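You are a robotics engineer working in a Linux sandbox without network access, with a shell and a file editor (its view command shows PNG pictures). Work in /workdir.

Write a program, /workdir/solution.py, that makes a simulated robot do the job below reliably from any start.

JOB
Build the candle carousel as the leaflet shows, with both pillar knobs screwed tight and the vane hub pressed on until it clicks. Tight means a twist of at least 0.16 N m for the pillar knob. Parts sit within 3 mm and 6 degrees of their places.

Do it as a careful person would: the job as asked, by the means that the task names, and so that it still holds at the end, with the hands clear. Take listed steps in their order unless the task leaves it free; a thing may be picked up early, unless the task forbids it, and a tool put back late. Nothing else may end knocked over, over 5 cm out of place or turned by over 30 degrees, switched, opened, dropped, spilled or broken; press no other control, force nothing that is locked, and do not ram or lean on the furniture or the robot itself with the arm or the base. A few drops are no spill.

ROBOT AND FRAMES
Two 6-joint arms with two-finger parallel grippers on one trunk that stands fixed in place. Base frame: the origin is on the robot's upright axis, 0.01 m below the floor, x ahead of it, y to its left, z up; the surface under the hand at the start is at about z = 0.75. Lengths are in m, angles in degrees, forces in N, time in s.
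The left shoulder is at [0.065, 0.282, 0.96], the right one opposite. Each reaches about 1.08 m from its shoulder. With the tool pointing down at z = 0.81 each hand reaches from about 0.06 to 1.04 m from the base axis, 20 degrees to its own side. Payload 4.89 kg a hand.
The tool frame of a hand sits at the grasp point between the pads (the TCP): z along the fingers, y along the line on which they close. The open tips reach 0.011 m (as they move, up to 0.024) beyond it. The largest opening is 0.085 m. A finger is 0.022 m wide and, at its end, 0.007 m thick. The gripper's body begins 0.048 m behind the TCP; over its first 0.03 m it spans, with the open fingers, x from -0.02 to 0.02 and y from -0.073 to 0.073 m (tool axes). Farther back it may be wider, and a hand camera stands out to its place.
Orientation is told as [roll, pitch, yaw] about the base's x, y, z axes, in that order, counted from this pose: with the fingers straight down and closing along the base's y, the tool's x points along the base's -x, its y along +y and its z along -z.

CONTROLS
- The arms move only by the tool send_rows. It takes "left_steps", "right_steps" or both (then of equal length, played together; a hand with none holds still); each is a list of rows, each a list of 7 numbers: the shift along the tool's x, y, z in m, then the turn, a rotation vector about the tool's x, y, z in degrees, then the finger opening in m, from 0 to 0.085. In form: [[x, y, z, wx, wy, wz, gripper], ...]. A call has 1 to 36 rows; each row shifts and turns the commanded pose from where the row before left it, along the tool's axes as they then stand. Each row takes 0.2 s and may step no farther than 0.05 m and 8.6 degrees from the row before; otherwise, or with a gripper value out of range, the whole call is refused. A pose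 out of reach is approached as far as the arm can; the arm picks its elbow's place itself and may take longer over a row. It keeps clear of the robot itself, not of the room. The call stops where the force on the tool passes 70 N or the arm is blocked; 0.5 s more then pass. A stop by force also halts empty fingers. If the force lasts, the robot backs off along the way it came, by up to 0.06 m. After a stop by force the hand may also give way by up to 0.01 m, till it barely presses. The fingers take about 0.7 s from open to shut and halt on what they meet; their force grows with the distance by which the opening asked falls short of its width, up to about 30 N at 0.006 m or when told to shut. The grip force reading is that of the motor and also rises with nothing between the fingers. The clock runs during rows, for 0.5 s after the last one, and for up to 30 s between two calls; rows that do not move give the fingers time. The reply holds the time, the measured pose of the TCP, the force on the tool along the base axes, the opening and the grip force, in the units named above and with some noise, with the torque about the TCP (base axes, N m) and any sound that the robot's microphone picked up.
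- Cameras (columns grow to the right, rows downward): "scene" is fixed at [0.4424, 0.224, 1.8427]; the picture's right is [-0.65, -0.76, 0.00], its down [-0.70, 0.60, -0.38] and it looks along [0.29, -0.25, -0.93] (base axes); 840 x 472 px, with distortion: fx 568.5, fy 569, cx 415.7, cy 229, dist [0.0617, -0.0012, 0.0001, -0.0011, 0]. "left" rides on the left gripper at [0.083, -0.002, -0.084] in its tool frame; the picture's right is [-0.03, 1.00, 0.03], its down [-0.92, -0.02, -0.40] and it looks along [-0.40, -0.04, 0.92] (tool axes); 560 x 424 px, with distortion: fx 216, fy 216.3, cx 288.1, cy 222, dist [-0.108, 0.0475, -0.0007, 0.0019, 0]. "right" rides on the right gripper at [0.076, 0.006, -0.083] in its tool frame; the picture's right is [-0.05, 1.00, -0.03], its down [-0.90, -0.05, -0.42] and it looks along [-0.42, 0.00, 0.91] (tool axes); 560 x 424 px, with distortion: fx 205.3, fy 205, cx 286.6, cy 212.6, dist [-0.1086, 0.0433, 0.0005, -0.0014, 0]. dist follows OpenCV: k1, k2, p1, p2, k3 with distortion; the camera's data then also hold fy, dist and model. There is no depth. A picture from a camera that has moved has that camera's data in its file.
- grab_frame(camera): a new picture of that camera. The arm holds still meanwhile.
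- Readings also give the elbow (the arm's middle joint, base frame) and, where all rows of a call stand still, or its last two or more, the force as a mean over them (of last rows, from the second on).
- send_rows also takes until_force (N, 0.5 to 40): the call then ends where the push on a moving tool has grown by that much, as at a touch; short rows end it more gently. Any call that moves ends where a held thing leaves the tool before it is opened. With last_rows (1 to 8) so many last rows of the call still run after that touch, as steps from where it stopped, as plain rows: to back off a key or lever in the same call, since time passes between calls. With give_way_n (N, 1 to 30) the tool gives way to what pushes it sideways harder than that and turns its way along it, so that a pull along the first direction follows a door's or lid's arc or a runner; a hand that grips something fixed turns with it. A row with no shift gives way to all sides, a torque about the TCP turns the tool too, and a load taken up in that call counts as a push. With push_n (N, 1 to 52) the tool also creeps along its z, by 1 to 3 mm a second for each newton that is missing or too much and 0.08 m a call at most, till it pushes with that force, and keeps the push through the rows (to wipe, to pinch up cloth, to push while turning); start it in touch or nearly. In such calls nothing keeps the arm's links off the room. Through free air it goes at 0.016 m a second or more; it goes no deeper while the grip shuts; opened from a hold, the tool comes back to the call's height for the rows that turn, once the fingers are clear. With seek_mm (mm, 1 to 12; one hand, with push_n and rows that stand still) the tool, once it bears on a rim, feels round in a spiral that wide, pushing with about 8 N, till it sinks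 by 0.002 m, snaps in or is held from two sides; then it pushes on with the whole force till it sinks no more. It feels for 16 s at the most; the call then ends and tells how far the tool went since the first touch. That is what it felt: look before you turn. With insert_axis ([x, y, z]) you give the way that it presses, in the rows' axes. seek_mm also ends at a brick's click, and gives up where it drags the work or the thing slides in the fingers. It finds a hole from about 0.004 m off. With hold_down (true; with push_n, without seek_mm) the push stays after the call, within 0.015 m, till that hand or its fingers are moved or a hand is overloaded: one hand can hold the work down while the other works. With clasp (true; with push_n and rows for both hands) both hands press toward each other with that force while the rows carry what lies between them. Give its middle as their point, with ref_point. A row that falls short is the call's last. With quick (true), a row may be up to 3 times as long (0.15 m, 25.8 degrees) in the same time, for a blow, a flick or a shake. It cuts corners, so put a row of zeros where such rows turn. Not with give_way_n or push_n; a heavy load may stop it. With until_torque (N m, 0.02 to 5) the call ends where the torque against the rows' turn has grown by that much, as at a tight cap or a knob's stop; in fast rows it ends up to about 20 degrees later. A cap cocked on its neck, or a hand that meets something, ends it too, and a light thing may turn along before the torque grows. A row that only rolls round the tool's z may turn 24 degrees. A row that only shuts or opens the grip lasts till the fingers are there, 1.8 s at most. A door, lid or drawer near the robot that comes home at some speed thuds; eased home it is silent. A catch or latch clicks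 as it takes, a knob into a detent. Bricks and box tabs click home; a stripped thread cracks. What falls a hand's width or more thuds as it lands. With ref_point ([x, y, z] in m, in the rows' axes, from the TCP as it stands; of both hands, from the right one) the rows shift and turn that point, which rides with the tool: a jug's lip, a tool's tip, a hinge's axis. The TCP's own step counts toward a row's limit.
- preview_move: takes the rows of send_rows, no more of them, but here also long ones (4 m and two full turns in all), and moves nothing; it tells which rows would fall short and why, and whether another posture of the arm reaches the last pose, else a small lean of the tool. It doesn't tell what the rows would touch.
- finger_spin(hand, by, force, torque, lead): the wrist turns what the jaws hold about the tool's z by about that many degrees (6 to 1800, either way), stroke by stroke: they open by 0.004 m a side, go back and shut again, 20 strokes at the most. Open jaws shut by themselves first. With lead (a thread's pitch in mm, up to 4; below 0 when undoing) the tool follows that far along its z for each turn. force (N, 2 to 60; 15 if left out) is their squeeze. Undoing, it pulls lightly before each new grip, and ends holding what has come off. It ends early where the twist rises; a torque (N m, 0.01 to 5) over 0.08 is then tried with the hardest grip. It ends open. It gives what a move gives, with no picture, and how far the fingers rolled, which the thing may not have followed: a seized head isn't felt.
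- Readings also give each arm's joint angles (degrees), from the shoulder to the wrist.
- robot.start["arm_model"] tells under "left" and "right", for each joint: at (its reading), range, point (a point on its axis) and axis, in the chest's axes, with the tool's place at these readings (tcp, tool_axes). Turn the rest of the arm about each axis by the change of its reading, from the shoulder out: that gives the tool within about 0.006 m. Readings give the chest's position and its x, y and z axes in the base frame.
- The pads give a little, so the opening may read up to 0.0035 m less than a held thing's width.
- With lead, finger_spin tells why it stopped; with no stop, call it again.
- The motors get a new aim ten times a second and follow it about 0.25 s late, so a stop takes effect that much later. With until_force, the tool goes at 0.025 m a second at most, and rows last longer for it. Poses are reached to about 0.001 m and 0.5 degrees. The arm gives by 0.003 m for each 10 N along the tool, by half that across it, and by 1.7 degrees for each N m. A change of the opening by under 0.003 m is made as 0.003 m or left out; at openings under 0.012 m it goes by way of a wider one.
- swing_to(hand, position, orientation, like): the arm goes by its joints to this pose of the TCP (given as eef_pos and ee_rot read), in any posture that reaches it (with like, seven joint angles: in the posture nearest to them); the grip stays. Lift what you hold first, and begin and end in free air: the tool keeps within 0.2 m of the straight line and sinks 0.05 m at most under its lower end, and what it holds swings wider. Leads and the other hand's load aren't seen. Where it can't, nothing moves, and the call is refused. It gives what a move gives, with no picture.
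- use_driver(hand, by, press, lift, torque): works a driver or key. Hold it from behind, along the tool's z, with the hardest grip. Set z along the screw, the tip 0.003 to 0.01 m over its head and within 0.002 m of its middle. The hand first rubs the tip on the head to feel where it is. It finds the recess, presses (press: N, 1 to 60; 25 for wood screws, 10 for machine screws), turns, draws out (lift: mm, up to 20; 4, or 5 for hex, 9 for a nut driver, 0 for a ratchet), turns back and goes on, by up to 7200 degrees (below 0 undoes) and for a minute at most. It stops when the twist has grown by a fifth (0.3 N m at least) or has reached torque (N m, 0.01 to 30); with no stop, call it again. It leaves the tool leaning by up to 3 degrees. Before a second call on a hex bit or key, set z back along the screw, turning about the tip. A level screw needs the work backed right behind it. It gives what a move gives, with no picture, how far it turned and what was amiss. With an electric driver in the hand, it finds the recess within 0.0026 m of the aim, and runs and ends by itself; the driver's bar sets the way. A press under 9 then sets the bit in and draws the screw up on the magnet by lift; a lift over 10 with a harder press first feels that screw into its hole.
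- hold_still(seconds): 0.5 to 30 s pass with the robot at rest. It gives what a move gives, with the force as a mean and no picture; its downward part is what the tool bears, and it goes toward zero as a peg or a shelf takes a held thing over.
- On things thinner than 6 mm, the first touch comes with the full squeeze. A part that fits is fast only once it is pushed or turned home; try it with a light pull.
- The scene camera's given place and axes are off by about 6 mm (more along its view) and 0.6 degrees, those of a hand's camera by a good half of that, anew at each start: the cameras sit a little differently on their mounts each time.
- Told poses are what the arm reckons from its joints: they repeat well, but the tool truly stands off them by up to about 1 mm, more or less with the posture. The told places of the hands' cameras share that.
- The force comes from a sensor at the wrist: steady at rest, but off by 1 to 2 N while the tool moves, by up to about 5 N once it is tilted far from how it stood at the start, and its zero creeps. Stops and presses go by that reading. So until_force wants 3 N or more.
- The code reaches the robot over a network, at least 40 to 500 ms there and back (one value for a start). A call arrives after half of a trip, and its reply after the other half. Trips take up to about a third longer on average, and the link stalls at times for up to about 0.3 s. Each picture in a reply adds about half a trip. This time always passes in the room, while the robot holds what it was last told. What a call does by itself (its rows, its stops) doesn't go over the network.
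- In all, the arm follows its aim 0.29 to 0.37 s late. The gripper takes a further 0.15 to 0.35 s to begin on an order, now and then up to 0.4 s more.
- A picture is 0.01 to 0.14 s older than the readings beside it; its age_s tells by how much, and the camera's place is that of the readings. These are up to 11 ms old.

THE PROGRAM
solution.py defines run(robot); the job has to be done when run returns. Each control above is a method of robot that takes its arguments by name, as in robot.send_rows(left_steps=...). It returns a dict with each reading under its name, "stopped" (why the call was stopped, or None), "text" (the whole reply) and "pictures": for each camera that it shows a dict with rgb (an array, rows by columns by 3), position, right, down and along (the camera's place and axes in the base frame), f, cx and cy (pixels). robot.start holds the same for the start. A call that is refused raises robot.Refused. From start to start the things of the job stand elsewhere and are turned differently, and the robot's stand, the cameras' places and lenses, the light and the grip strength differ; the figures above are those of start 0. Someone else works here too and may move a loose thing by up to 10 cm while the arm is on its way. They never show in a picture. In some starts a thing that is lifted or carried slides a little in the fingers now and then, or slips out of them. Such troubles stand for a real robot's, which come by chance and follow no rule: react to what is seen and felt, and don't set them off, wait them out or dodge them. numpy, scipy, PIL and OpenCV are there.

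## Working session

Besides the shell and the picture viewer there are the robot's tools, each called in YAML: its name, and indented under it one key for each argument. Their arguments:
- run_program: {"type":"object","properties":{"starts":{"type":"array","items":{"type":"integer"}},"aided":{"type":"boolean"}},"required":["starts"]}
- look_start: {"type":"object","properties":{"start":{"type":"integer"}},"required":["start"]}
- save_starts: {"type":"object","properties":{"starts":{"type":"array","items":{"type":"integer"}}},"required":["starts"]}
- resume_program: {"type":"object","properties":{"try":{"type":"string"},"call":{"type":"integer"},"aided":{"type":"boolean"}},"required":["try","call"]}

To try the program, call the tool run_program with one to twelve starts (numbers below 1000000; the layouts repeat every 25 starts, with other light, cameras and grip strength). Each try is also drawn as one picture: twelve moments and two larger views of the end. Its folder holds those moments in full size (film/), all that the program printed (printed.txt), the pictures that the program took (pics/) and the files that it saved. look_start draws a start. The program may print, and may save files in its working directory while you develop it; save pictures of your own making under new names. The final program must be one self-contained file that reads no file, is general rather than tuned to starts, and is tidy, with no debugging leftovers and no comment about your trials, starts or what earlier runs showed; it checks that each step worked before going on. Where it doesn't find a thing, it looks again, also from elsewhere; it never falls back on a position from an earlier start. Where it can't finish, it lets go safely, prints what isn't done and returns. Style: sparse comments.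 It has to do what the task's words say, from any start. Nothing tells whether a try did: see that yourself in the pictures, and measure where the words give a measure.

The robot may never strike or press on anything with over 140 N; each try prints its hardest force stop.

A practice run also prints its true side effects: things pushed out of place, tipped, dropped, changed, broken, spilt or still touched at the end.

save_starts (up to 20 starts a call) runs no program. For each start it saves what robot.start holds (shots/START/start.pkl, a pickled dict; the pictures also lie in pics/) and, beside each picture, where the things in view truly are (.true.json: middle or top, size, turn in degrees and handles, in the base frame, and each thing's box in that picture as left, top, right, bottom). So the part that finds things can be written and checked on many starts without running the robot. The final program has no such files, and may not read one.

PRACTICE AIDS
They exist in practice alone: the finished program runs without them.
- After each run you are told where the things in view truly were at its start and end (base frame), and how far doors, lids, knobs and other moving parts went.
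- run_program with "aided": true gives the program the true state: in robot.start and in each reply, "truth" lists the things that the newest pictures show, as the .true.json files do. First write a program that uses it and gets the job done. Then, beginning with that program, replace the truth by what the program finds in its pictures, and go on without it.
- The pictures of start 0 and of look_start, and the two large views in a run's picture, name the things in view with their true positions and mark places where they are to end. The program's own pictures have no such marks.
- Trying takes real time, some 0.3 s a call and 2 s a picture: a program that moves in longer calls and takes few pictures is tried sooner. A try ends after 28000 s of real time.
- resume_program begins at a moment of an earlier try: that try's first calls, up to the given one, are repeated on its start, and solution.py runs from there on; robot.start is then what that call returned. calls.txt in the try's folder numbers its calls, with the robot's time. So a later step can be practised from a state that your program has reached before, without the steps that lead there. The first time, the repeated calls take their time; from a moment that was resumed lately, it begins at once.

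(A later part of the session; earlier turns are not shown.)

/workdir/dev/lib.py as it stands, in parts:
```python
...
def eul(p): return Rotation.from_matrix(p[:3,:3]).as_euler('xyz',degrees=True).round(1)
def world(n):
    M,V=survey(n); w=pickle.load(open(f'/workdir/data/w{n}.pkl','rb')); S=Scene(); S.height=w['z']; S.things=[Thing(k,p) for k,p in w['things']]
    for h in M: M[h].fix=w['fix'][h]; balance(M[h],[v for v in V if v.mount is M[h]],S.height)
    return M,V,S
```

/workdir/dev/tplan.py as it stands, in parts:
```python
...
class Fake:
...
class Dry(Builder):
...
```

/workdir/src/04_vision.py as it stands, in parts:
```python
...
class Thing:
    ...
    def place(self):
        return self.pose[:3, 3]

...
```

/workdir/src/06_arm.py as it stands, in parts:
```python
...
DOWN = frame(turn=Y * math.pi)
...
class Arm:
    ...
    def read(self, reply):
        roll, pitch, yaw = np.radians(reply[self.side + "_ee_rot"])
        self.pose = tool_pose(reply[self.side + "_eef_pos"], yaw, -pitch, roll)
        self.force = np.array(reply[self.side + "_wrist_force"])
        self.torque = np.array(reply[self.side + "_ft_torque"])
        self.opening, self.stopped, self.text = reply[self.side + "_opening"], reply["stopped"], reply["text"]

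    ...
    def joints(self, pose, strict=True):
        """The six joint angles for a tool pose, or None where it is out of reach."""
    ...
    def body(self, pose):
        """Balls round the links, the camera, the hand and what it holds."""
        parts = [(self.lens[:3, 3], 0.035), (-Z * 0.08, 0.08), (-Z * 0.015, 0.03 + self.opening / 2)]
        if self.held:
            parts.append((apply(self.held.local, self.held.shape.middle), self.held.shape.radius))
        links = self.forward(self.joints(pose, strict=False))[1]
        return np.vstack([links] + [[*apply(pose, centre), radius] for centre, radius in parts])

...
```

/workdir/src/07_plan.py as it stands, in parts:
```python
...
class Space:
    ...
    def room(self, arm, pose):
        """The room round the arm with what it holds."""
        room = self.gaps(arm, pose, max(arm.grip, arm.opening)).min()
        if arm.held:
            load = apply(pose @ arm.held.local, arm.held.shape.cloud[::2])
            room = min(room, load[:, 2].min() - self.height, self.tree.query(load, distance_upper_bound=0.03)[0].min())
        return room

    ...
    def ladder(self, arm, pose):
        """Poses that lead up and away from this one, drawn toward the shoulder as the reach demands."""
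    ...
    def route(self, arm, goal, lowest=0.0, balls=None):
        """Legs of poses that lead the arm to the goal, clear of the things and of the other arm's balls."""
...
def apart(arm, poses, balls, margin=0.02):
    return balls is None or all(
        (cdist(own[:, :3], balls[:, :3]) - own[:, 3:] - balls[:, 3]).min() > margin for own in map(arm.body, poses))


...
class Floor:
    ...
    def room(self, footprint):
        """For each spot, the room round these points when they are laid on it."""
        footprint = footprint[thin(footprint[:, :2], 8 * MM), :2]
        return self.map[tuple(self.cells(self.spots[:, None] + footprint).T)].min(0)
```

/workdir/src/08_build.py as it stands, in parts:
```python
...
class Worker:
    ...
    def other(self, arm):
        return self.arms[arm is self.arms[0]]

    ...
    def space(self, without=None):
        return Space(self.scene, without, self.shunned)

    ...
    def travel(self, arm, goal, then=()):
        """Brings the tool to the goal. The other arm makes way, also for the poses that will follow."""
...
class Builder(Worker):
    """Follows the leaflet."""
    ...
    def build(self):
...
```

```bash
cd /workdir; cat src/04_vision.py src/05_find.py
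```

```text
# ------------------------------------------------------------------ vision

class Thing:
    """A part. Its pose rides with its parent: the hand or the part that bears it."""

    def __init__(self, kind, pose):
        self.kind, self.shape = kind, SHAPES[kind]
        self.parent, self.local = None, pose
        self.rating, self.lost = 0.0, False
        self.sunk = {"turntable": 30, "pillar": 32}.get(kind, 18) * MM

    @property
    def pose(self):
        return self.parent.pose @ self.local if self.parent else self.local

    @pose.setter
    def pose(self, pose):
        self.local = inverse(self.parent.pose) @ pose if self.parent else pose

    def attach(self, parent):
        pose = self.pose
        self.parent = parent
        self.pose = pose

    @property
    def place(self):
        return self.pose[:3, 3]

    @property
    def middle(self):
        return apply(self.pose, self.shape.middle)


class View:
    """A picture with its camera. `mount.fix` corrects the camera's told pose."""

    MIX = np.float32([[0.30, 0.55, 0.15], [0.9, -0.9, 0.0], [0.3, 0.3, -0.6]])

    def __init__(self, picture, mount, blockers=(), balls=np.zeros((0, 4))):
        self.rgb, self.mount, self.blockers, self.balls = picture["rgb"], mount, list(blockers), balls
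        self.told = frame(picture["position"])
        self.told[:3, :3] = np.column_stack([picture[k] for k in ("right", "down", "along")])
        self.focal = np.array([picture["f"], picture.get("fy", picture["f"])])
        self.centre = np.array([picture["cx"], picture["cy"]])
        self.dist = np.array(picture.get("dist", np.zeros(5)), float)
        self.size = np.array(self.rgb.shape[1::-1])
        self.image = cv2.GaussianBlur(np.float32(self.rgb) @ self.MIX.T, (0, 0), 0.5)

    @property
    def pose(self):
        return self.told @ self.mount.fix

    @property
    def eye(self):
        return self.pose[:3, 3]

    def project(self, points):
        q = apply(inverse(self.pose), points)
        depth = np.maximum(q[..., 2], 1e-3)
        x, y = q[..., 0] / depth, q[..., 1] / depth
        k1, k2, p1, p2, k3 = self.dist
        rr = np.minimum(x * x + y * y, 5.0)
        scale = 1 + rr * (k1 + rr * (k2 + rr * k3))
        return np.stack([x * scale + 2 * p1 * x * y + p2 * (rr + 2 * x * x),
                         y * scale + 2 * p2 * x * y + p1 * (rr + 2 * y * y)], -1) * self.focal + self.centre

    def rays(self, pixels):
        flat = (np.reshape(pixels, (-1, 1, 2)) - self.centre) / self.focal
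        flat = cv2.undistortPointsIter(flat, np.eye(3), self.dist, None, None, (3, 30, 1e-7))[:, 0]
        return unit(np.column_stack([flat, np.ones(len(flat))]) @ self.pose[:3, :3].T)

    def at_height(self, pixels, z):
        rays = self.rays(pixels)
        return self.eye + rays * ((z - self.eye[2]) / np.minimum(rays[:, 2:], -1e-3))

    def contains(self, pixels, border=6):
        return ((pixels > border) & (pixels < self.size - border)).all(-1)

    def unblocked(self, points, others=()):
        solids = self.blockers + [(t.shape, t.pose) for t in others]
        return self.contains(self.project(points)) & in_sight(self.eye, points, solids, self.balls)

    def open_field(self):
        grid = np.stack(np.meshgrid(*(np.arange(3.5, n, 8) for n in self.size)), -1)
        free = self.unblocked(self.eye + 0.3 * self.rays(grid)).reshape(grid.shape[:2])
        return cv2.resize(cv2.erode(np.float32(free), None), tuple(self.size))

    def colours(self, pixels=None):
        """How much these pixels, or all, look like wood, white, red, green and brown."""
        rgb = cv2.blur(self.rgb, (3, 3)) if pixels is None else sample(self.rgb, pixels[None])
        r, g, b = cv2.split((np.float32(rgb) + 2) / np.float32(self.mount.white))
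        table = np.float32(self.mount.table / self.mount.white)
        red, yellow = np.log(r / g), np.log(g / b)
        light = ramp(g, table[1] + 0.08, table[1] + 0.20)
        return cv2.merge([
            light * np.maximum(ramp(red + yellow, 0.16, 0.28), 0.8 * np.float32(rgb[..., 0] > 248))
            * ramp(red, 0.40, 0.30),
            light * ramp(red + yellow, 0.30, 0.18),
            ramp(red, 0.55, 0.78) * ramp(r, 0.2, 0.3),
            ramp(red, -0.1, -0.3) * ramp(yellow, 0.0, 0.18),
            ramp(red, 0.22, 0.32) * ramp(red, 0.78, 0.62) * ramp(yellow, 0.1, 0.22) * ramp(r / table[0], 1.1, 1.5)])


def in_sight(eye, points, solids, balls):
    rays, to = unit(points - eye), balls[:, :3] - eye
    along = np.clip(rays @ to.T, 0, norm(points - eye, axis=-1, keepdims=True))
    free = ((to * to).sum(1) - 2 * along * (rays @ to.T) + along ** 2 > balls[:, 3] ** 2).all(-1)
    for shape, pose in solids:
        to = apply(pose, shape.middle) - eye
        near = free & (to @ to - (rays @ to) ** 2 < (shape.radius + 3 * MM) ** 2)
        if near.any():
            back = inverse(pose)
            free[near] = ~shape.hides(apply(back, eye), apply(back, points[near]), 1.2 * MM)
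    return free


def ramp(values, zero, one):
    return np.clip((values - float(zero)) / float(one - zero), 0, 1)


def sample(image, pixels):
    return cv2.remap(image, np.float32(pixels), None, cv2.INTER_LINEAR, borderMode=cv2.BORDER_REPLICATE)


class Outline:
    """The edge points of a thing that one view should show, and the edges found near them."""

    def __init__(self, thing, view, others):
        self.thing, self.view = thing, view
        eye = apply(inverse(thing.pose), view.eye)
        chosen = thing.shape.outline(eye, 1.5 * norm(eye - thing.shape.middle) / view.focal[0])
        others = [t for t in others if t is not thing]
        chosen = chosen[view.unblocked(apply(thing.pose, thing.shape.points[chosen]), others)]
        self.points, self.tangents = thing.shape.points[chosen], thing.shape.tangents[chosen]

    def pixels(self):
        return self.view.project(apply(self.thing.pose, self.points))

    def search(self, reach):
        pixels = self.pixels()
        along = unit(self.view.project(apply(self.thing.pose, self.points + 0.1 * MM * self.tangents)) - pixels)
        self.normals = along[:, ::-1] * (1, -1)
        steps = np.arange(-reach - 1, reach + 1.01, 0.5)
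        line = pixels[:, None] + steps[:, None] * self.normals[:, None]
        colours = sum(sample(self.view.image, line + side * along[:, None]) for side in (-0.7, 0.7)) / 2
        slope = norm(colours[:, 2:] - colours[:, :-2], axis=2)
        before, here, after, steps = slope[:, :-2], slope[:, 1:-1], slope[:, 2:], steps[2:-2]
        peaks = np.where((here >= before) & (here > after), here, 0)
        best = np.arange(len(pixels)), (peaks * np.exp(-(steps / reach) ** 2)).argmax(1)
        bend = np.minimum(before[best] - 2 * here[best] + after[best], -1e-6)
        offset = steps[best[1]] + np.clip(0.25 * (before[best] - after[best]) / bend, -0.25, 0.25)
        self.found = pixels + offset[:, None] * self.normals
        self.strength = np.clip((peaks[best] - 2.0) / 8.0, 0, 1)
        self.contrast = (colours[:, 3:-1, 0] - colours[:, 1:-3, 0])[best] / 60

    def misses(self):
        return ((self.pixels() - self.found) * self.normals).sum(1)


def solve(pairs, update, sigmas, others=(), reaches=(6, 4, 3, 2, 2)):
    """Fits the numbers that `update` applies, near zero by `sigmas`, to the edges of (thing, view) pairs."""
    sigmas = np.asarray(sigmas, float)
    x = np.zeros(len(sigmas))
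    update(x)
    for reach in reaches:
        outlines = [o for o in (Outline(t, v, others) for t, v in pairs) if len(o.points) > 3]
        if not outlines:
            break
        for outline in outlines:
            outline.search(reach)

        def misses(at):
            update(at * sigmas)
            return np.concatenate([o.misses() for o in outlines])

        miss = misses(x)
        slopes = np.column_stack([(misses(x + 0.01 * e) - miss) / 0.01 for e in np.eye(len(x))])
        strength = np.concatenate([o.strength for o in outlines])
        # Bright things look larger than they are, by an amount of each camera's own.
        glare = [np.concatenate([0.4 * o.contrast * (o.view.mount is mount) for o in outlines])
                 for mount in {o.view.mount for o in outlines}]
        slopes, known = np.column_stack([slopes, *glare]), np.pad(x, (0, len(glare)))
        step = np.zeros(len(known))
        for scale in (1.0, 0.5, 0.3, 0.2, 0.2):
            weighted = slopes.T * (strength / (1 + ((miss + slopes @ step) / (scale * reach)) ** 2))
            step = -np.linalg.solve(weighted @ slopes + np.eye(len(known)), weighted @ miss + known)
        x += step[:len(x)]
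        update(x * sigmas)
    return x * sigmas


def refine(thing, views, sigmas, others=(), axes=None, **options):
    """Moves a thing onto its edges: by three shifts along `axes` and three turns about them."""
    axes = frame(thing.middle) if axes is None else axes
    local = inverse(axes) @ thing.pose
    free = np.flatnonzero(sigmas)

    def update(x):
        change = np.zeros(6)
        change[free] = x
        thing.pose = axes @ frame(change[:3], change[3:]) @ local

    solve([(thing, v) for v in views], update, np.array(sigmas)[free], others, **options)
    return agreement(thing, views, others)


def agreement(thing, views, others=()):
    """The share of a thing's visible outline that lies on edges."""
    scores = []
    for view in views:
        outline = Outline(thing, view, others)
        if len(outline.points) > 3:
            slack = 0.7 + 0.3 * MM * view.focal[0] / norm(view.eye - thing.middle)
            outline.search(2)
            scores += list(outline.strength * np.exp(-(outline.misses() / slack) ** 2))
    return sum(scores) / (len(scores) + 5)




# ----------------------------------------------------------------- finding

def balance(mount, views, height):
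    """Learns how this camera shows white and the table."""
    pixels = np.vstack([v.rgb[::4, ::4].reshape(-1, 3) for v in views]).astype(float)
    pixels = pixels[pixels.max(1) < 250]
    mount.white = pixels[pixels.min(1) >= np.percentile(pixels.min(1), 97)].mean(0)
    spots = block(np.arange(0.68, 0.95, 0.01), np.arange(-0.35, 0.35, 0.01), [height])
    mount.table = np.median(np.vstack([
        sample(v.rgb, v.project(spots)[None])[0, v.unblocked(spots)] for v in views]), 0)


class Chart:
    """The colours that several views agree on, in level layers. Known things count for little."""

    CELL, LAYER = 3 * MM, 5 * MM

    def __init__(self, views, low, high, known=()):
        self.low = np.array(low[:2])
        self.size = np.ceil((np.array(high[:2]) - self.low) / self.CELL / 6).astype(int) * 6
        self.layers, self.maps = {}, []
        for view in views:
            colours = list(cv2.split(view.colours()))
            for thing in known:
                for colour, corners in thing.shape.painted:
                    corners = apply(thing.pose, corners)
                    if colour <= BROWN and (unit(corners - view.eye) @ view.pose[:3, 2]).min() > 0.2:
                        outline = cv2.convexHull(view.project(corners).round().astype(np.int32))
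                        cap = cv2.fillConvexPoly(np.ones_like(colours[0]), outline, 0.35)
                        cv2.polylines(cap, [outline], True, 0.35, 2)
                        for like in (WOOD, WHITE) if colour == WHITE else [colour]:
                            colours[like] = np.minimum(colours[like], cap)
            self.maps.append((view, [c * view.open_field for c in colours] + [view.open_field]))

    def layer(self, z, colour):
        key = round(z / self.LAYER), colour
        if key not in self.layers:
            xs, ys = (a + np.arange(2.5, n, 6) * self.CELL for a, n in zip(self.low, self.size))
            total = np.zeros((2, *self.size), np.float32)
            for view, images in self.maps:
                rows, columns = (np.flatnonzero(abs(a - b) < 0.5) for a, b in zip((xs, ys), view.eye))
                if len(rows) and len(columns):
                    grid = np.dstack(np.meshgrid(xs[rows], ys[columns], key[0] * self.LAYER, indexing="ij"))
                    pixels, weights = (cv2.resize(np.float32(a), None, fx=6, fy=6)
                                       for a in (view.project(grid), norm(grid - view.eye, axis=2) ** -3))
                    window = total[:, 6 * rows[0]:6 * rows[-1] + 6, 6 * columns[0]:6 * columns[-1] + 6]
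                    window[0] += sample(images[colour], pixels) * weights
                    window[1] += sample(images[-1], pixels) * weights
            self.layers[key] = total[0] / (total[1] + 6)
        return self.layers[key]

    def score(self, shape, pose):
        points = apply(pose, shape.skin[:40])
        cells = np.clip((points[:, :2] - self.low) / self.CELL, 0, self.size - 1).round().astype(int)
        return np.mean([self.layer(z, colour)[row, column]
                        for (row, column), z, colour in zip(cells, points[:, 2], shape.colours)])

    def proposals(self, shape, rest, period, count):
        """(score, pose) of the best places and turns for a shape that lies as in the pose `rest`."""
        skin = apply(rest, shape.skin)
        random = np.random.default_rng(0)
        chosen = shape.lit(rest)
        chosen = chosen[skin[chosen, 2] < skin[:, 2].min() + 0.115]
        skin, colours = skin[chosen], shape.colours[chosen]
        sources = np.arange(1500) % len(skin)
        halo = skin[sources] + unit(random.normal(size=(1500, 3)) * (1, 1, 0)) * 10 * MM
        back = inverse(rest)
        outside = np.flatnonzero(~shape.hides(apply(back, Z * 50), apply(back, halo - Z * 0.3), 4 * MM))[:40]
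        probes = [probe for k, j in enumerate(outside) for probe in (
            (skin[k % len(skin)], colours[k % len(skin)], 1), (halo[j], colours[sources[j]], -1))]
        anchor = norm(skin - skin.mean(0), axis=1).argmin()
        cells = np.argwhere(self.layer(skin[anchor, 2], colours[anchor]) > 0.25)
        turns = np.linspace(0, period, max(1, round(period * min(shape.radius, 0.1) / (8 * MM))), endpoint=False)
        which = np.tile(np.arange(len(turns)), len(cells))
        rows, columns = np.repeat(cells, len(turns), 0).T
        scores = np.zeros(len(which), np.float32)
        for k, (point, colour, sign) in enumerate(probes):
            step = complex(*(point - skin[anchor])[:2]) * np.exp(1j * turns) / self.CELL
            scores += sign * self.layer(point[2], colour)[
                np.clip(rows + step.real.round().astype(int)[which], 0, self.size[0] - 1),
                np.clip(columns + step.imag.round().astype(int)[which], 0, self.size[1] - 1)]
            if k % 8 == 7 and len(scores) > 9000:
                keep = np.argpartition(-scores, len(scores) // 3)[:len(scores) // 3]
                rows, columns, which, scores = rows[keep], columns[keep], which[keep], scores[keep]
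        found = []
        while len(found) < count and len(scores) and scores.max() > 0.1 * len(outside):
            best = scores.argmax()
            place = self.low + np.array([rows[best], columns[best]]) * self.CELL
            pose = frame((*place, 0), Z * turns[which[best]]) @ shifted(rest, skin[anchor] * (-1, -1, 0))
            found.append((scores[best] / len(outside), pose))
            close = np.hypot(rows - rows[best], columns - columns[best]) * self.CELL < 8 * MM + shape.radius / 4
            scores[close & (abs(wrap(turns - turns[which[best]])) < 30 * DEG)[which]] = 0
        return found


def best_views(thing, views, count):
    """The nearest views that show a thing, from differing sides."""
    points = apply(thing.pose, thing.shape.skin[:16])
    worth = np.array([v.unblocked(points).mean() ** 2 / norm(v.eye - thing.middle) ** 2 for v in views])
    sides = unit(np.array([v.eye - thing.middle for v in views]))
    chosen = []
    while len(chosen) < count and worth.max() > 0:
        chosen.append(worth.argmax())
        worth *= np.minimum(1, norm(sides - sides[chosen[-1]], axis=1) / 0.6)
    return [views[k] for k in chosen]


def sweep(thing, views, changes, others=()):
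    """Gives a thing that change of pose, in its own axes, with which its edges agree best."""
    poses, scores = [thing.pose @ change for change in changes], []
    for thing.pose in poses:
        scores.append(agreement(thing, views, others))
    thing.pose = poses[np.argmax(scores)]


def spins(period, step):
    return [frame(turn=Z * angle * DEG) for angle in np.arange(-period / 2, period / 2, step)]


def slides(reach):
    return [frame(Y * y * MM) for y in range(-reach, reach + 1, 3)]


def likeness(thing, views, others=()):
    """The share of a thing's visible skin that has its colour."""
    shape, pose, scores = thing.shape, thing.pose, []
    chosen = shape.lit(pose)[:120]
    points, normals = apply(pose, shape.skin[chosen]), shape.normals[chosen] @ pose[:3, :3].T
    for view in views:
        seen = (normals * unit(view.eye - points)).sum(1) > 0.3
        seen &= view.unblocked(points, [t for t in others if t is not thing])
        if seen.any():
            scores += list(view.colours(view.project(points))[0, seen, shape.colours[chosen][seen]])
    return sum(scores) / (len(scores) + 1)


def rating(thing, views, others=()):
    return agreement(thing, views, others) * min(1, 0.3 + likeness(thing, views, others))


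def resting(kind, roll=0, pitch=0):
    pose = frame(turn=Y * pitch * DEG) @ frame(turn=X * roll * DEG)
    return shifted(pose, -Z * apply(pose, SHAPES[kind].points)[:, 2].min())


def freedom(across=0, up=0, tilt=0, turn=0):
    return np.array([across * MM, across * MM, up * MM, tilt * DEG, tilt * DEG, turn * DEG])


KIT = {"base": 1, "leaflet": 1, "turntable": 1, "pillar": 2, "rack": 2, "stand": 1, "crossbar": 1,
       "tealight": 4, "hub": 1, "knob": 2, "tree": 2, "snowman": 1, "vane": 6}
PERIOD = {"leaflet": 360, "stand": 180, "rack": 180, "crossbar": 180, "vane": 360}
SWEEPS = {"base": spins(180, 2.5), "turntable": spins(120, 5), "hub": spins(60, 7.5),
          "leaflet": slides(120), "rack": slides(24), "stand": slides(24)}
TOPS = {"base": 22 * MM, "stand": 12 * MM, "rack": 20 * MM}
LYING_VANE = resting("vane", -35.5, 8.5)
FALLEN = {"vane": [(roll, 0) for roll in range(0, 360, 30)], "tree": [(0, 87), (0, 105)],
          "snowman": [(0, 86), (0, 97)], "pillar": [(0, 90)], "turntable": [(0, 30), (0, 108)],
          "hub": [(0, 90), (0, 137)], "knob": [(0, 90), (0, 180)], "tealight": [(0, 90)], "crossbar": [(90, 0)]}
TALL = "turntable", "pillar"
SURE = {"vane": 0.62, "leaflet": 0.6}
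COARSE = 8, 6, 4, 3, 2, 2
TABLE = (0.42, -0.9), (1.25, 0.85)


class Scene:
    """The table's height and the things on it."""

    def __init__(self, height=0.745, things=()):
        self.height, self.things = height, list(things)

    def all(self, kind):
        return [t for t in self.things if t.kind == kind]

    def ground(self, place):
        tops = [TOPS[t.kind] for t in self.things if t.kind in TOPS and t.shape.contains(
            apply(inverse(t.pose), [[*place[:2], self.height + TOPS[t.kind] - 2 * MM]]))[0]]
        return self.height + max(tops, default=0)

    def clashes(self, thing, others):
        points = apply(thing.pose, thing.shape.skin[:100] - 0.5 * MM * thing.shape.normals[:100])
        return any(t.shape.contains(apply(inverse(t.pose), points), 4 * MM * (t.kind == thing.kind)).mean() > 0.25
                   for t in others if norm(t.middle - thing.middle) < t.shape.radius + thing.shape.radius)

    def guesses(self, kind, chart, count, fallen):
        rests = [resting(kind, *angles) for angles in FALLEN.get(kind, [])] if fallen else [np.eye(4)]
        on_top = kind not in TOPS and kind != "leaflet" and (fallen or kind != "vane")
        found = []
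        if kind == "vane" and not fallen:
            rests = [LYING_VANE]
            for rack, y, turn in itertools.product(self.all("rack"), (-72, 0, 72), range(0, 360, 90)):
                pose = rack.pose @ frame(np.array([-10, y, 20.5]) * MM, Z * turn * DEG) @ frame(turn=Y * 3 * DEG)
                found.append((chart.score(SHAPES[kind], pose) - 0.1, Thing(kind, pose)))
        for rest, rise in itertools.product(rests, (0, 12 * MM, 21 * MM) if on_top else [0]):
            period = 360 if fallen else PERIOD.get(kind, 0)
            rest = shifted(rest, Z * (self.height + rise))
            for score, pose in chart.proposals(SHAPES[kind], rest, period * DEG, count):
                thing = Thing(kind, pose)
                borne = abs(self.ground(thing.middle) - self.height - rise) < 4 * MM
                if kind == "leaflet" and pose[0, 0] < 0.3:
                    continue
                if borne or not on_top or kind in ("vane", *TALL):
                    found.append((score, thing))
        return [thing for _, thing in sorted(found, key=lambda f: -f[0])]

    def judge(self, thing, views, fallen):
        """Fits a guess to the pictures and rates it."""
        views = best_views(thing, views, 4)
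        tilt = 20 if fallen else 8 * (thing.kind == "vane")
        turn = 8 * (fallen or thing.kind in PERIOD)
        up = 6 if tilt or thing.kind in TALL else 0.3
        if thing.kind in SWEEPS:
            refine(thing, views, freedom(5, up, tilt, turn), self.things, reaches=(8, 5, 3))
            sweep(thing, views[:3], SWEEPS[thing.kind], self.things)
            turn = 8
        refine(thing, views, freedom(5, up, tilt, turn), self.things, reaches=COARSE)
        if thing.kind in TALL and not fallen:
            rise = TOPS["stand"] * (thing.place[2] > self.height + TOPS["stand"] / 2)
            thing.pose = shifted(thing.pose, Z * (self.height + rise - thing.place[2]))
            refine(thing, views, freedom(3, 0, 0, turn), self.things, reaches=(3, 2))
        if thing.kind == "rack":
            sweep(thing, views, spins(360, 180))
        thing.rating = rating(thing, views, self.things)
        return thing.rating

    def search(self, kind, count, views, region=TABLE):
        """Up to `count` things of a kind that are not yet in the scene."""
        rated, found, sure = [], [], []
        for fallen in (False, True):
            chart = Chart(views, *region, self.things + sure)
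            for thing in self.guesses(kind, chart, count + 7, fallen)[:24]:
                if not self.clashes(thing, sure) and self.judge(thing, views, fallen) > 0.7 * SURE.get(kind, 0.48):
                    rated.append(thing)
                    found = []
                    for t in sorted(rated, key=lambda t: -t.rating):
                        if len(found) < count and not self.clashes(t, found + self.things):
                            found.append(t)
                    sure = [t for t in found if t.rating > SURE.get(kind, 0.48)]
                    if len(sure) == count:
                        return sure
        return found

    def calibrate(self, views, reaches, doubt=0.01):
        """Fits the cameras' mounts, the table's height and the places of the level things together."""
        things = [t for t in self.things if t.kind in ("base", "tealight", "rack", "crossbar", "hub")
                  and lean(t.pose) < DEG]
        mounts = list(dict.fromkeys(v.mount for v in views))
        fixes, poses, height = [m.fix for m in mounts], [t.pose for t in things], self.height

        def update(x):
            self.height = height + x[12]
            for mount, fix, change in zip(mounts, fixes, x[:12].reshape(2, 6)):
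                mount.fix = fix @ frame(change[:3], change[3:])
            for thing, pose, (dx, dy, turn) in zip(things, poses, x[13:].reshape(-1, 3)):
                thing.pose = shifted(pose @ frame(turn=Z * turn), (dx, dy, x[12]))

        pairs = [(t, v) for t in things for v in views if norm(v.eye - t.middle) < 0.5]
        solve(pairs, update, [*freedom(4, 6, 0.5, 0.5)] * 2 + [doubt] + [0.005, 0.005, 0.03] * len(things),
              self.things, reaches)

    def survey(self, views):
        for mount in {v.mount for v in views}:
            balance(mount, [v for v in views if v.mount is mount], self.height)
        chart = Chart(views, *TABLE)
        self.things = []
        for kind in ("tealight", "rack", "crossbar"):
            for thing in self.guesses(kind, chart, KIT[kind], False):
                if not self.clashes(thing, self.things):
                    self.things.append(thing)
        self.calibrate(views, (9, 7, 5, 3, 2))
        self.things = []
        self.complete(views)
        self.calibrate(views, (2, 2))

    def complete(self, views):
        for kind, count in KIT.items():
            if len(self.all(kind)) < count:
                self.things += self.search(kind, count - len(self.all(kind)), views)
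```

```bash
cd /workdir/dev; time timeout 560 python3 tplan.py 2>&1 | cut -c1-700
```

```text
100 FAIL there is no way to handle the vane cpu28 t1062 p161 basR0/0.1v(1cm) teaR0/1.0 teaL0/1.0 teaR0/1.5 teaR25/2.1 turR0/0.0 treR0/2.0 treR0/2.2 snoR12/1.6 pilR35/1.6 pilR35/1.5 croR0/3.7 knoR0/0.8 knoR0/1.2 hubR0/0.5 vanL36/2.8 vanL35/2.8 vanL3/2.0 vanL41/3.9!nowatch vanL9/2.5v vanR41/3.0 
101 FAIL there is no way to handle the vane cpu26 t1081 p165 basR12/0.2v(7cm) teaR0/1.0 teaR0/1.0 teaR0/1.8 teaR0/1.8 turR12/0.1 treR0/2.4 treR0/2.7 TW snoR25/0.8 pilR35/1.5 pilR35/1.5 croR12/1.8 knoR0/1.0 knoR0/1.0 hubR0/0.5 vanR34/2.1 vanR3/2.0 vanR9/2.2 vanR33/2.6 vanR36/2.7 vanL35/2.2v vanL48/3.4 {'Trying again: no free way for the right arm.': 3}
102 FAIL too many tries cpu35 t1032 p157 croL12/1.7v basR12/0.2v(10cm) teaR0/1.0 teaR0/1.0 teaR0/1.7 teaR25/2.2 turR35/0.6 treR0/2.3 treR0/2.7 TW snoR25/0.7 pilR35/1.4 pilR35/1.5 croL12/1.2 knoL0/0.8 knoR0/0.8 hubR0/0.5 vanL10/2.0 vanL35/2.8 vanL41/2.2 vanL10/2.4 vanL10/3.9 vanL10/4.0 vanL10/4.9 vanL10/5.0 vanL10/5.9 vanL10/6.0 vanL10/6.9 vanL10/7.0 vanL10/7.9 vanL10/8.0 vanL10/8.9 vanL10/9.0 vanL10/9.9 vanL10/10.0 vanL10/10.9 vanL10/11.0 vanL10/11.9 vanL10/12.0 vanL10/12.9 vanL10/13.0 vanL10/13.9 vanL10/14.0 vanL10/14.9 vanL10/15.0 vanL10/15.9 vanL10/16.0 vanL10/16.9 vanL10/17.0 vanL10/17.9 vanL10/18.0 vanL10/18.9 vanL10/19.0 vanL10/19.9 vanL10/20.0 vanL10/20.9 vanL10/21.0 vanL10/21.9 vanL1
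103 OK cpu26 t1145 p178 croL0/1.8v basL0/0.1v(9cm) teaL0/1.0 teaL0/1.0 teaL0/1.1 teaL25/1.4 turR12/0.1 treR0/2.1 treR0/2.2 snoR0/1.8 pilR35/1.8 pilR35/1.5 croL0/2.0 knoR0/0.9 knoR0/1.3 hubR0/0.5 vanL15/1.7 vanL15/1.8 vanL9/1.9 vanL35/2.6 vanL14/2.7v vanL35/2.9 vanL10/2.8v vanL48/3.4 
104 OK cpu22 t1157 p176 croR0/1.7v basL0/0.0v(10cm) teaL0/0.9 teaR0/1.0 teaL0/1.0 teaL12/1.2 turR12/0.1 treL12/2.0 treL25/2.4 TW snoR35/1.9 pilL35/1.4 pilR35/1.5 croR0/1.2 knoL0/0.8 knoL25/1.9v knoL0/0.9 hubR0/0.5 vanL34/2.8 vanL15/1.8 vanL35/2.7 vanL9/2.3 vanL37/3.2 vanL41/5.2 
105 FAIL there is no way to handle the vane cpu32 t1167 p174 basL0/0.1v(2cm) teaL0/0.9 teaR0/1.0 teaL25/1.7 teaR25/2.1 turR0/0.0 treR25/1.9 treR25/2.1v treR0/2.1 TW snoL25/0.9 pilR35/1.4 pilR35/1.5 croL0/1.2 knoR0/1.0 knoR35/2.3v knoR0/1.1 hubL0/0.4 vanL40/2.3 vanL9/1.9 vanL9/2.2 vanL11/2.4v vanR35/2.4 vanL10/2.4v vanR35/2.6 
106 FAIL there is no way to handle the vane cpu27 t1117 p165 croR12/1.9v basL0/0.1v(9cm) teaR0/1.0 teaL0/1.0 teaL0/1.0 teaL12/1.2 turR12/0.1 treL25/2.5 treR0/2.5 TW snoR25/1.2 pilL35/1.9 pilR35/1.5 croR0/1.2 knoL0/1.2 knoR0/1.6 hubR0/0.6 vanL15/1.9!nowatch vanL15/2.0 vanL34/2.6 vanL34/2.7 vanL5/3.0v vanL35/2.6 
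107 FAIL too many tries cpu67 t796 p118 teaR0/1.0 teaR0/1.0 teaR0/1.0 teaR0/1.0 turR0/0.0 treR12/1.8 treR0/2.0 snoR0/1.8 pilR35/1.5 pilR35/1.6 croR0/1.1 knoR0/0.8 knoR0/1.6 hubR0/0.2 vanR41/1.9 vanR35/2.1 vanR41/2.2 vanR48/2.3 vanR48/2.4 vanR41/2.9 vanR35/2.4 vanR37/2.9 vanR35/3.1 vanR41/3.2 vanR48/3.3 vanR35/3.4 vanR48/3.4 vanR37/3.9 vanR41/3.9 vanR41/3.9 vanR35/4.1 vanR41/4.2 vanR48/4.3 vanR35/4.4 vanR48/4.4 vanR37/4.9 vanR41/4.9 vanR41/4.9 vanR35/5.1 vanR41/5.2 vanR48/5.3 vanR35/5.4 vanR48/5.4 vanR37/5.9 vanR41/5.9 vanR41/5.9 vanR35/6.1 vanR41/6.2 vanR48/6.3 vanR35/6.4 vanR48/6.4 vanR37/6.9 vanR41/6.9 vanR41/6.9 vanR35/7.1 vanR41/7.2 vanR48/7.3 vanR35/7.4 vanR48/7.4 vanR37/7.9 vanR41/7.9 
108 FAIL there is no way to handle the vane cpu28 t1052 p164 basL0/0.1v(7cm) teaR0/1.0 teaR0/1.0 teaR0/1.5 teaR0/1.8 turR25/0.3 treL0/2.3 treR0/2.7 snoL12/2.3 pilR45/2.6 pilR55/2.3 croL0/1.1 knoR0/0.8 knoR0/1.0 hubR0/0.4 vanL15/1.7 vanL40/2.0 vanL35/2.1 vanL10/2.2 vanL11/2.4v vanR35/2.5 {'Trying again: no free way for the right arm.': 1}
109 OK cpu32 t1177 p178 basR0/0.0v(3cm) teaR0/1.0 teaR0/1.0 teaR0/1.0 teaR25/1.5 turR25/0.3 treR0/2.9 treR0/2.2 snoL0/1.8 pilR35/1.8 pilR35/1.5 croL0/1.2 knoR0/0.9 knoR0/1.4 hubR0/0.3 vanL15/1.9 vanL34/2.3 vanL37/3.5 vanL10/2.6v vanL35/2.5 vanL14/3.0v vanL48/2.8 vanL21/4.6v vanR48/3.3 
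110 FAIL there is no way to handle the vane cpu30 t1075 p165 teaR0/1.0 teaR0/1.0 teaR12/1.1 teaR12/1.3 turR0/0.0 treR0/2.4 treR0/2.8 TW snoR25/0.8 pilR35/1.5 pilR35/1.5 croR0/1.3 knoR0/0.9 knoR0/1.9 hubR0/0.2 vanR15/1.8 vanR9/2.4 vanR10/2.2 vanL11/2.5v vanR35/2.6 vanL11/2.4v vanR48/2.8 
111 FAIL there is no way to handle the vane cpu24 t1083 p164 teaR0/0.9 teaR0/0.9 teaR12/1.1 teaR0/1.0 turR0/0.1 treR25/2.1 treR0/2.1 snoR12/2.0 pilR35/1.5 pilR35/1.5 croL12/1.9 knoR0/0.8 knoR0/0.8 hubR0/0.2 vanL20/2.0 vanL47/2.8 vanL36/2.3 vanL10/2.4v vanR35/2.5 vanL9/2.9v vanR35/2.7 
112 FAIL there is no way to handle the tree cpu5 t212 p50 teaR0/1.0 teaR0/1.0 teaR0/1.0 teaR0/1.0 turR0/0.0 treR25/2.5 
113 FAIL too many tries cpu45 t1072 p167 teaR0/1.0 teaR0/1.1 teaR25/1.2 teaR0/1.2 turR0/0.0 treR0/2.1 treR0/2.2 snoR12/1.8 pilR35/1.5 pilR35/1.5 croR0/1.3 knoR0/0.9 knoR0/0.9 hubR0/0.2 vanR34/2.0 vanR22/2.7 vanL42/4.3 vanR9/2.4v vanR35/2.6 vanL34/2.5v vanL48/2.8 vanL23/5.4v vanR35/3.1 vanR35/3.4 vanR48/3.5 vanR36/3.5 vanR48/3.7 vanR41/4.0 vanR35/4.1 vanR35/4.4 vanR48/4.5 vanR36/4.5 vanR48/4.7 vanR41/5.0 vanR35/5.1 vanR35/5.4 vanR48/5.5 vanR36/5.5 vanR48/5.7 vanR41/6.0 vanR35/6.1 vanR35/6.4 vanR48/6.5 vanR36/6.5 vanR48/6.7 vanR41/7.0 vanR35/7.1 vanR35/7.4 vanR48/7.5 vanR36/7.5 vanR48/7.7 vanR41/8.0 vanR35/8.1 vanR35/8.4 vanR48/8.5 vanR36/8.5 {'Trying again: no free way for the right arm.': 34
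114 OK cpu22 t1080 p173 basR0/0.0v(4cm) teaR0/1.0 teaR0/1.0 teaR0/1.0 teaR0/1.4 turR0/0.0 treR35/2.2 treR0/2.6 TW snoR25/0.7 pilR35/2.0 pilR35/1.5 croR0/1.3 knoR0/0.7 knoR0/0.8 hubR0/0.2 vanL17/1.6 vanL36/2.9 vanL41/2.0 vanL35/2.5 vanL36/2.8 vanR11/2.5v vanR35/2.8 
115 FAIL too many tries cpu21 t784 p113 basR0/0.1v(2cm) teaR0/1.0 teaR0/1.0 teaR0/1.4 teaR25/1.6 turR12/0.1 treR25/1.8 treR0/2.2 snoR0/2.3 pilR35/1.5 pilR35/1.5 croR0/1.3 knoR0/0.9 knoR0/1.2 hubR0/0.4 hubR0/0.4 hubR0/0.4 hubR0/0.4 hubR0/0.4 hubR0/0.4 hubR0/0.5 hubR0/0.5 hubR0/0.5 hubR0/0.5 hubR0/0.5 hubR0/0.5 hubR0/0.5 hubR0/0.5 hubR0/0.6 hubR0/0.6 hubR0/0.6 hubR0/0.6 hubR0/0.6 hubR0/0.6 {'Trying again: no free way for the right arm.': 20}
116 OK cpu29 t1159 p176 teaR0/1.1 teaR0/1.0 teaR0/1.0 teaR25/1.4 turR25/0.3 treR35/2.3 treR0/3.4 TW snoR25/0.8 pilR35/1.5 pilR35/1.5 croR0/1.2 knoR0/0.9 knoR0/1.6 hubR0/0.2 vanL49/2.4 vanR34/2.1 vanL42/3.5 vanR12/2.6v vanR35/2.5 vanL35/3.1v vanR35/2.7 vanL35/3.2v vanR48/3.4 
117 OK cpu28 t1185 p179 basR0/0.0v(1cm) teaR0/1.1 teaR0/1.0 teaR0/1.4 teaR35/0.9v teaR25/1.8 turR0/0.0 treL35/2.2 treR0/2.7 TW snoR25/0.7 pilR35/1.5 pilR35/1.5 croR0/1.3 knoR0/0.8 knoR0/1.4 hubR0/0.5 vanR34/2.1 vanR40/2.2 vanL47/2.4 vanR10/2.2 vanL48/3.4 vanL32/3.4 vanL33/2.2v vanR35/2.6 vanL10/2.2v vanR48/3.5 {'Trying again: no free way for the right arm.': 2}
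118 FAIL there is no way to handle the turntable cpu8 t298 p52 croR0/1.8v teaL0/0.1v teaL0/0.2v hubR12/0.1v vanL35/3.0v basL12/0.2v(22cm) teaR0/1.1 teaL0/1.0 teaR0/1.0 teaL25/1.4 
119 OK cpu20 t1133 p172 teaR0/0.9 teaR0/0.9 teaR0/1.0 teaR0/1.0 turR0/0.0 treR12/1.5 treR0/2.0 snoR12/1.9 pilR35/1.6 pilR35/1.5 croR0/1.3 knoR0/0.8 knoR0/0.8 hubR0/0.2 vanR35/2.7 vanL41/2.5 vanL47/3.2 vanL42/4.3 vanL23/4.6v vanR35/2.6 vanL35/4.1v vanR35/2.7 
120 OK cpu21 t1097 p170 croR0/3.1v basL0/0.1v(6cm) teaL0/1.0 teaR0/1.0 teaL25/1.4 teaR25/2.0 turR25/0.3 treR12/1.6!nowatch TW treR45/3.8 snoR0/1.6 pilR35/1.4 pilR35/1.5 croR0/1.3 knoR0/0.8 knoR0/1.0 hubR0/0.5 vanL15/1.6 vanL41/2.2 vanL35/2.3 vanL35/2.5 vanL35/2.6 vanL41/5.2 
121 FAIL too many tries cpu12 t158 p31 basR12/0.2v(6cm) teaL0/1.0 teaR0/1.0 teaR0/1.1 teaL25/1.2 {'Trying again: no free way for the left arm.': 31}
122 OK cpu30 t1125 p176 basR0/0.1v(3cm) teaR0/1.0 teaR0/1.0 teaR0/1.6 teaR25/1.9 turR0/0.0 treR25/2.3 treR0/2.7 TW snoR12/1.5 pilR35/1.5 pilR35/1.5 croR12/2.0 knoR0/0.9 knoR0/1.2 hubR0/0.6 vanR39/2.0 vanR33/2.2 vanR33/2.3 vanR39/2.3 vanR34/2.4 vanR46/2.4 vanR46/2.6 vanR10/1.9 vanR4/2.1 vanR39/2.0 vanR22/3.1 vanR37/4.2 vanL12/2.5v vanR35/2.6 vanL21/4.5v vanR35/2.9 {'Trying again: no free way for the right arm.': 10}
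123 FAIL there is no way to handle the vane cpu24 t1056 p164 basR0/0.0v(3cm) teaL0/1.0 teaR0/1.0 teaR0/1.7 teaR0/1.9 turR0/0.0 treR25/1.8 treR12/3.0 snoR0/1.6 pilR35/1.4 pilR35/1.5 croR0/1.3 knoR0/0.8 knoR0/0.9 hubR0/0.6 vanR41/1.9 vanR13/2.2 vanL48/2.8 vanL29/3.3 vanL41/2.8v vanR35/2.6 {'Trying again: no free way for the right arm.': 1}
real	5m27.655s
user	10m45.249s
sys	0m1.568s
```

```bash
cd /workdir/dev; cat > tdbg.py <<'EOF'
src=open('tplan.py').read().split("if __name__")[0]; exec(src)
class Stop(Exception): pass
def tr(s,arm,goal,then=()):
    try: Builder.travel(s,arm,goal,then)
    except Trouble as e:
        o=s.other(arm); sp=s.space(arm.held); balls=o.body(o.aim)
        print(e,'held',arm.held and arm.held.kind,'from',arm.aim[:3,3],eul(arm.aim@DOWN),'to',goal[:3,3],eul(goal@DOWN),'other',o.aim[:3,3],eul(o.aim@DOWN))
        print(' apart',apart(arm,[goal,*then],balls),'route alone',bool(sp.route(arm,goal)),'other route',bool(s.space(o.held).route(o,o.rest,0,arm.body(arm.aim))),'alone',bool(s.space(o.held).route(o,o.rest,0)), 'now apart',apart(arm,[arm.aim],balls))
        for a,p in((arm,arm.aim),(arm,goal),(o,o.aim)):
            L=sp.ladder(a,p); print(' ladder',len(L),'top',round(L[-1][2,3]-sp.height,3),[round(sp.room(a,r)*1000) for r in L], np.degrees(a.joints(L[-1],False)).round())
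        raise Stop
Dry.travel=tr
def two(n):
    M,V,S=world(n); R=Fake(V); B=Dry(R); B.S=S; B.log=''; B.b0=S.all('base')[0].place.copy(); o=io.StringIO()
    with contextlib.redirect_stdout(o):
        try: B.build()
        except (Stop,Unfinished): pass
    return f'{n} '+'\n'.join(l for l in o.getvalue().split('\n') if not l.startswith('Done'))
import multiprocessing as mp
for s in mp.get_context('fork').Pool(2).imap(two,[int(a) for a in sys.argv[1:]]): print(s,flush=True)
EOF
python3 tdbg.py 101 102 107 113 115 121 122 117
```

```text
101 no free way for the right arm held tealight from [ 0.6386 -0.4597  0.7875] [ -0.   0. -15.] to [ 0.9318 -0.1712  0.8159] [ -0.   -0.  -10.9] other [0.55 0.45 1.05] [ 0. -0.  0.]
 apart True route alone False other route True alone True now apart True
 ladder 17 top 0.369 [18, 25, 25, 25, 25, 25, 25, 25, 25, 25, 25, 25, 25, 25, 25, 25, 25] [-17.  10.  84.  94.  90.  -2.]
 ladder 3 top 0.117 [13, 13, 13] [ 7. 72. 17. 89. 90. 18.]
 ladder 4 top 0.371 [25, 25, 25, 25] [-19.  -2.  97.  95.  90. -19.]

102 no free way for the left arm held None from [ 0.8015 -0.0203  1.0034] [  0.  -12.  -94.2] to [0.909  0.1224 0.8445] [-3.2 -9.  17.5] other [ 0.55 -0.45  1.05] [ 0. -0.  0.]
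 apart True route alone False other route True alone True now apart True
 ladder 6 top 0.363 [25, 25, 25, 25, 25, 25] [ 18.  52.  21.  76.  78. -76.]
 ladder 1 top 0.109 [4] [ 11.  61.  43. 114.  91.  28.]
 ladder 4 top 0.374 [25, 25, 25, 25] [-19.  -2.  97.  95.  90. -19.]

107 no free way for the right arm held None from [ 0.8571 -0.3247  1.    ] [-0.   0.  -6.2] to [0.8129 0.1095 0.818 ] [ 37.1 -18.6  -8.4] other [ 0.719  -0.3304  0.854 ] [  0.  65. 180.]
 apart False route alone True other route False alone True now apart True
 ladder 6 top 0.36 [25, 25, 25, 25, 25, 25] [-3. 47. 30. 76. 90.  3.]
 ladder 16 top 0.378 [25, 25, 25, 25, 25, 25, 25, 25, 25, 25, 25, 25, 25, 25, 25, 25] [ 21.  43.  50. 128.  66.  30.]
 ladder 14 top 0.372 [25, 25, 25, 25, 25, 25, 25, 25, 25, 25, 25, 25, 25, 25] [  51.   70.   15.  139.  135. -153.]

113 no free way for the right arm held None from [ 0.8408 -0.2726  0.8623] [  0.  65. -80.] to [ 0.6475 -0.2742  0.8172] [ 35.1   1.3 -53.1] other [ 0.6588 -0.2626  0.8217] [ 23.3   2.5 -55.2]
 apart False route alone True other route False alone True now apart True
 ladder 14 top 0.374 [22, 15, 8, 8, 7, 16, 24, 25, 25, 25, 25, 25, 25, 25] [-15.  59.  17.  33.  35.  42.]
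 ladder 15 top 0.361 [25, 25, 25, 25, 25, 25, 25, 25, 25, 25, 25, 25, 25, 25, 25] [ -9.   1. 109. 135.  65.  50.]
 ladder 16 top 0.366 [25, 25, 25, 25, 25, 25, 25, 25, 25, 25, 25, 25, 25, 25, 25, 25] [ 46.  55.  18.  74. 113. -10.]

115 no free way for the right arm held None from [ 0.9044 -0.2354  0.9664] [ 0.  -0.  10.9] to [ 0.6523 -0.401   0.8312] [-0.   0.  -4.8] other [ 0.7804 -0.2342  0.8254] [  0.  65. 180.]
 apart False route alone True other route False alone True now apart True
 ladder 8 top 0.365 [25, 25, 25, 25, 25, 25, 25, 25] [ 3. 52. 21. 73. 90. -8.]
 ladder 14 top 0.36 [25, 25, 25, 25, 25, 25, 25, 25, 25, 25, 25, 25, 25, 25] [-11.  12.  84.  96.  90.  -6.]
 ladder 15 top 0.374 [25, 25, 25, 25, 25, 25, 25, 25, 25, 25, 25, 25, 25, 25, 25] [  43.   61.   36.  154.  128. -158.]

121 no free way for the left arm held tealight from [ 0.5966 -0.3816  0.7958] [  0. -25. -45.] to [0.831  0.0525 0.8244] [   0.   -25.  -114.6] other [ 0.55 -0.45  1.05] [ 0. -0.  0.]
 apart True route alone True other route True alone True now apart True
 ladder 17 top 0.365 [18, 25, 25, 25, 25, 25, 25, 25, 25, 25, 25, 25, 25, 25, 25, 25, 25] [ 48.  57.  19. 101.  91.   3.]
 ladder 16 top 0.369 [13, 14, 13, 15, 17, 18, 25, 25, 25, 25, 25, 25, 25, 25, 25, 25] [   9.   51.   22.   65.   66. -107.]
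 ladder 4 top 0.365 [25, 25, 25, 25] [-19.  -2.  97.  95.  90. -19.]

122 no free way for the right arm held None from [ 0.8784 -0.1739  1.    ] [ 0.  -0.   8.1] to [ 0.7152 -0.055   0.8176] [ 34.8 -18.1  52.2] other [ 0.7612 -0.2141  0.861 ] [   0.   65. -160.]
 apart False route alone True other route False alone True now apart True
 ladder 7 top 0.373 [25, 25, 25, 25, 25, 25, 25] [ 7. 54. 15. 69. 90. -1.]
 ladder 16 top 0.379 [25, 25, 25, 25, 25, 25, 25, 25, 25, 25, 25, 25, 25, 25, 25, 25] [  8.  39.  45.  68.  54. -56.]
 ladder 13 top 0.363 [25, 25, 25, 25, 25, 25, 25, 25, 25, 25, 25, 25, 25] [  46.   66.   24.  131.  146. -136.]

117 no free way for the right arm held None from [ 0.8577 -0.1151  0.9977] [ 0. -0. 11.] to [0.6202 0.1281 0.8203] [-33.8  -1.4  74.5] other [ 0.7413 -0.1528  0.8496] [   0.   65. -160.]
 apart False route alone True other route False alone True now apart True
 ladder 7 top 0.373 [25, 25, 25, 25, 25, 25, 25] [11. 53. 17. 70. 90.  1.]
 ladder 15 top 0.364 [25, 25, 25, 25, 25, 25, 25, 25, 25, 25, 25, 25, 25, 25, 25] [ 43.  32.  66. 118. 118. -36.]
 ladder 14 top 0.374 [25, 25, 25, 25, 25, 25, 25, 25, 25, 25, 25, 25, 25, 25] [  44.   52.   49.  145.  145. -139.]
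```

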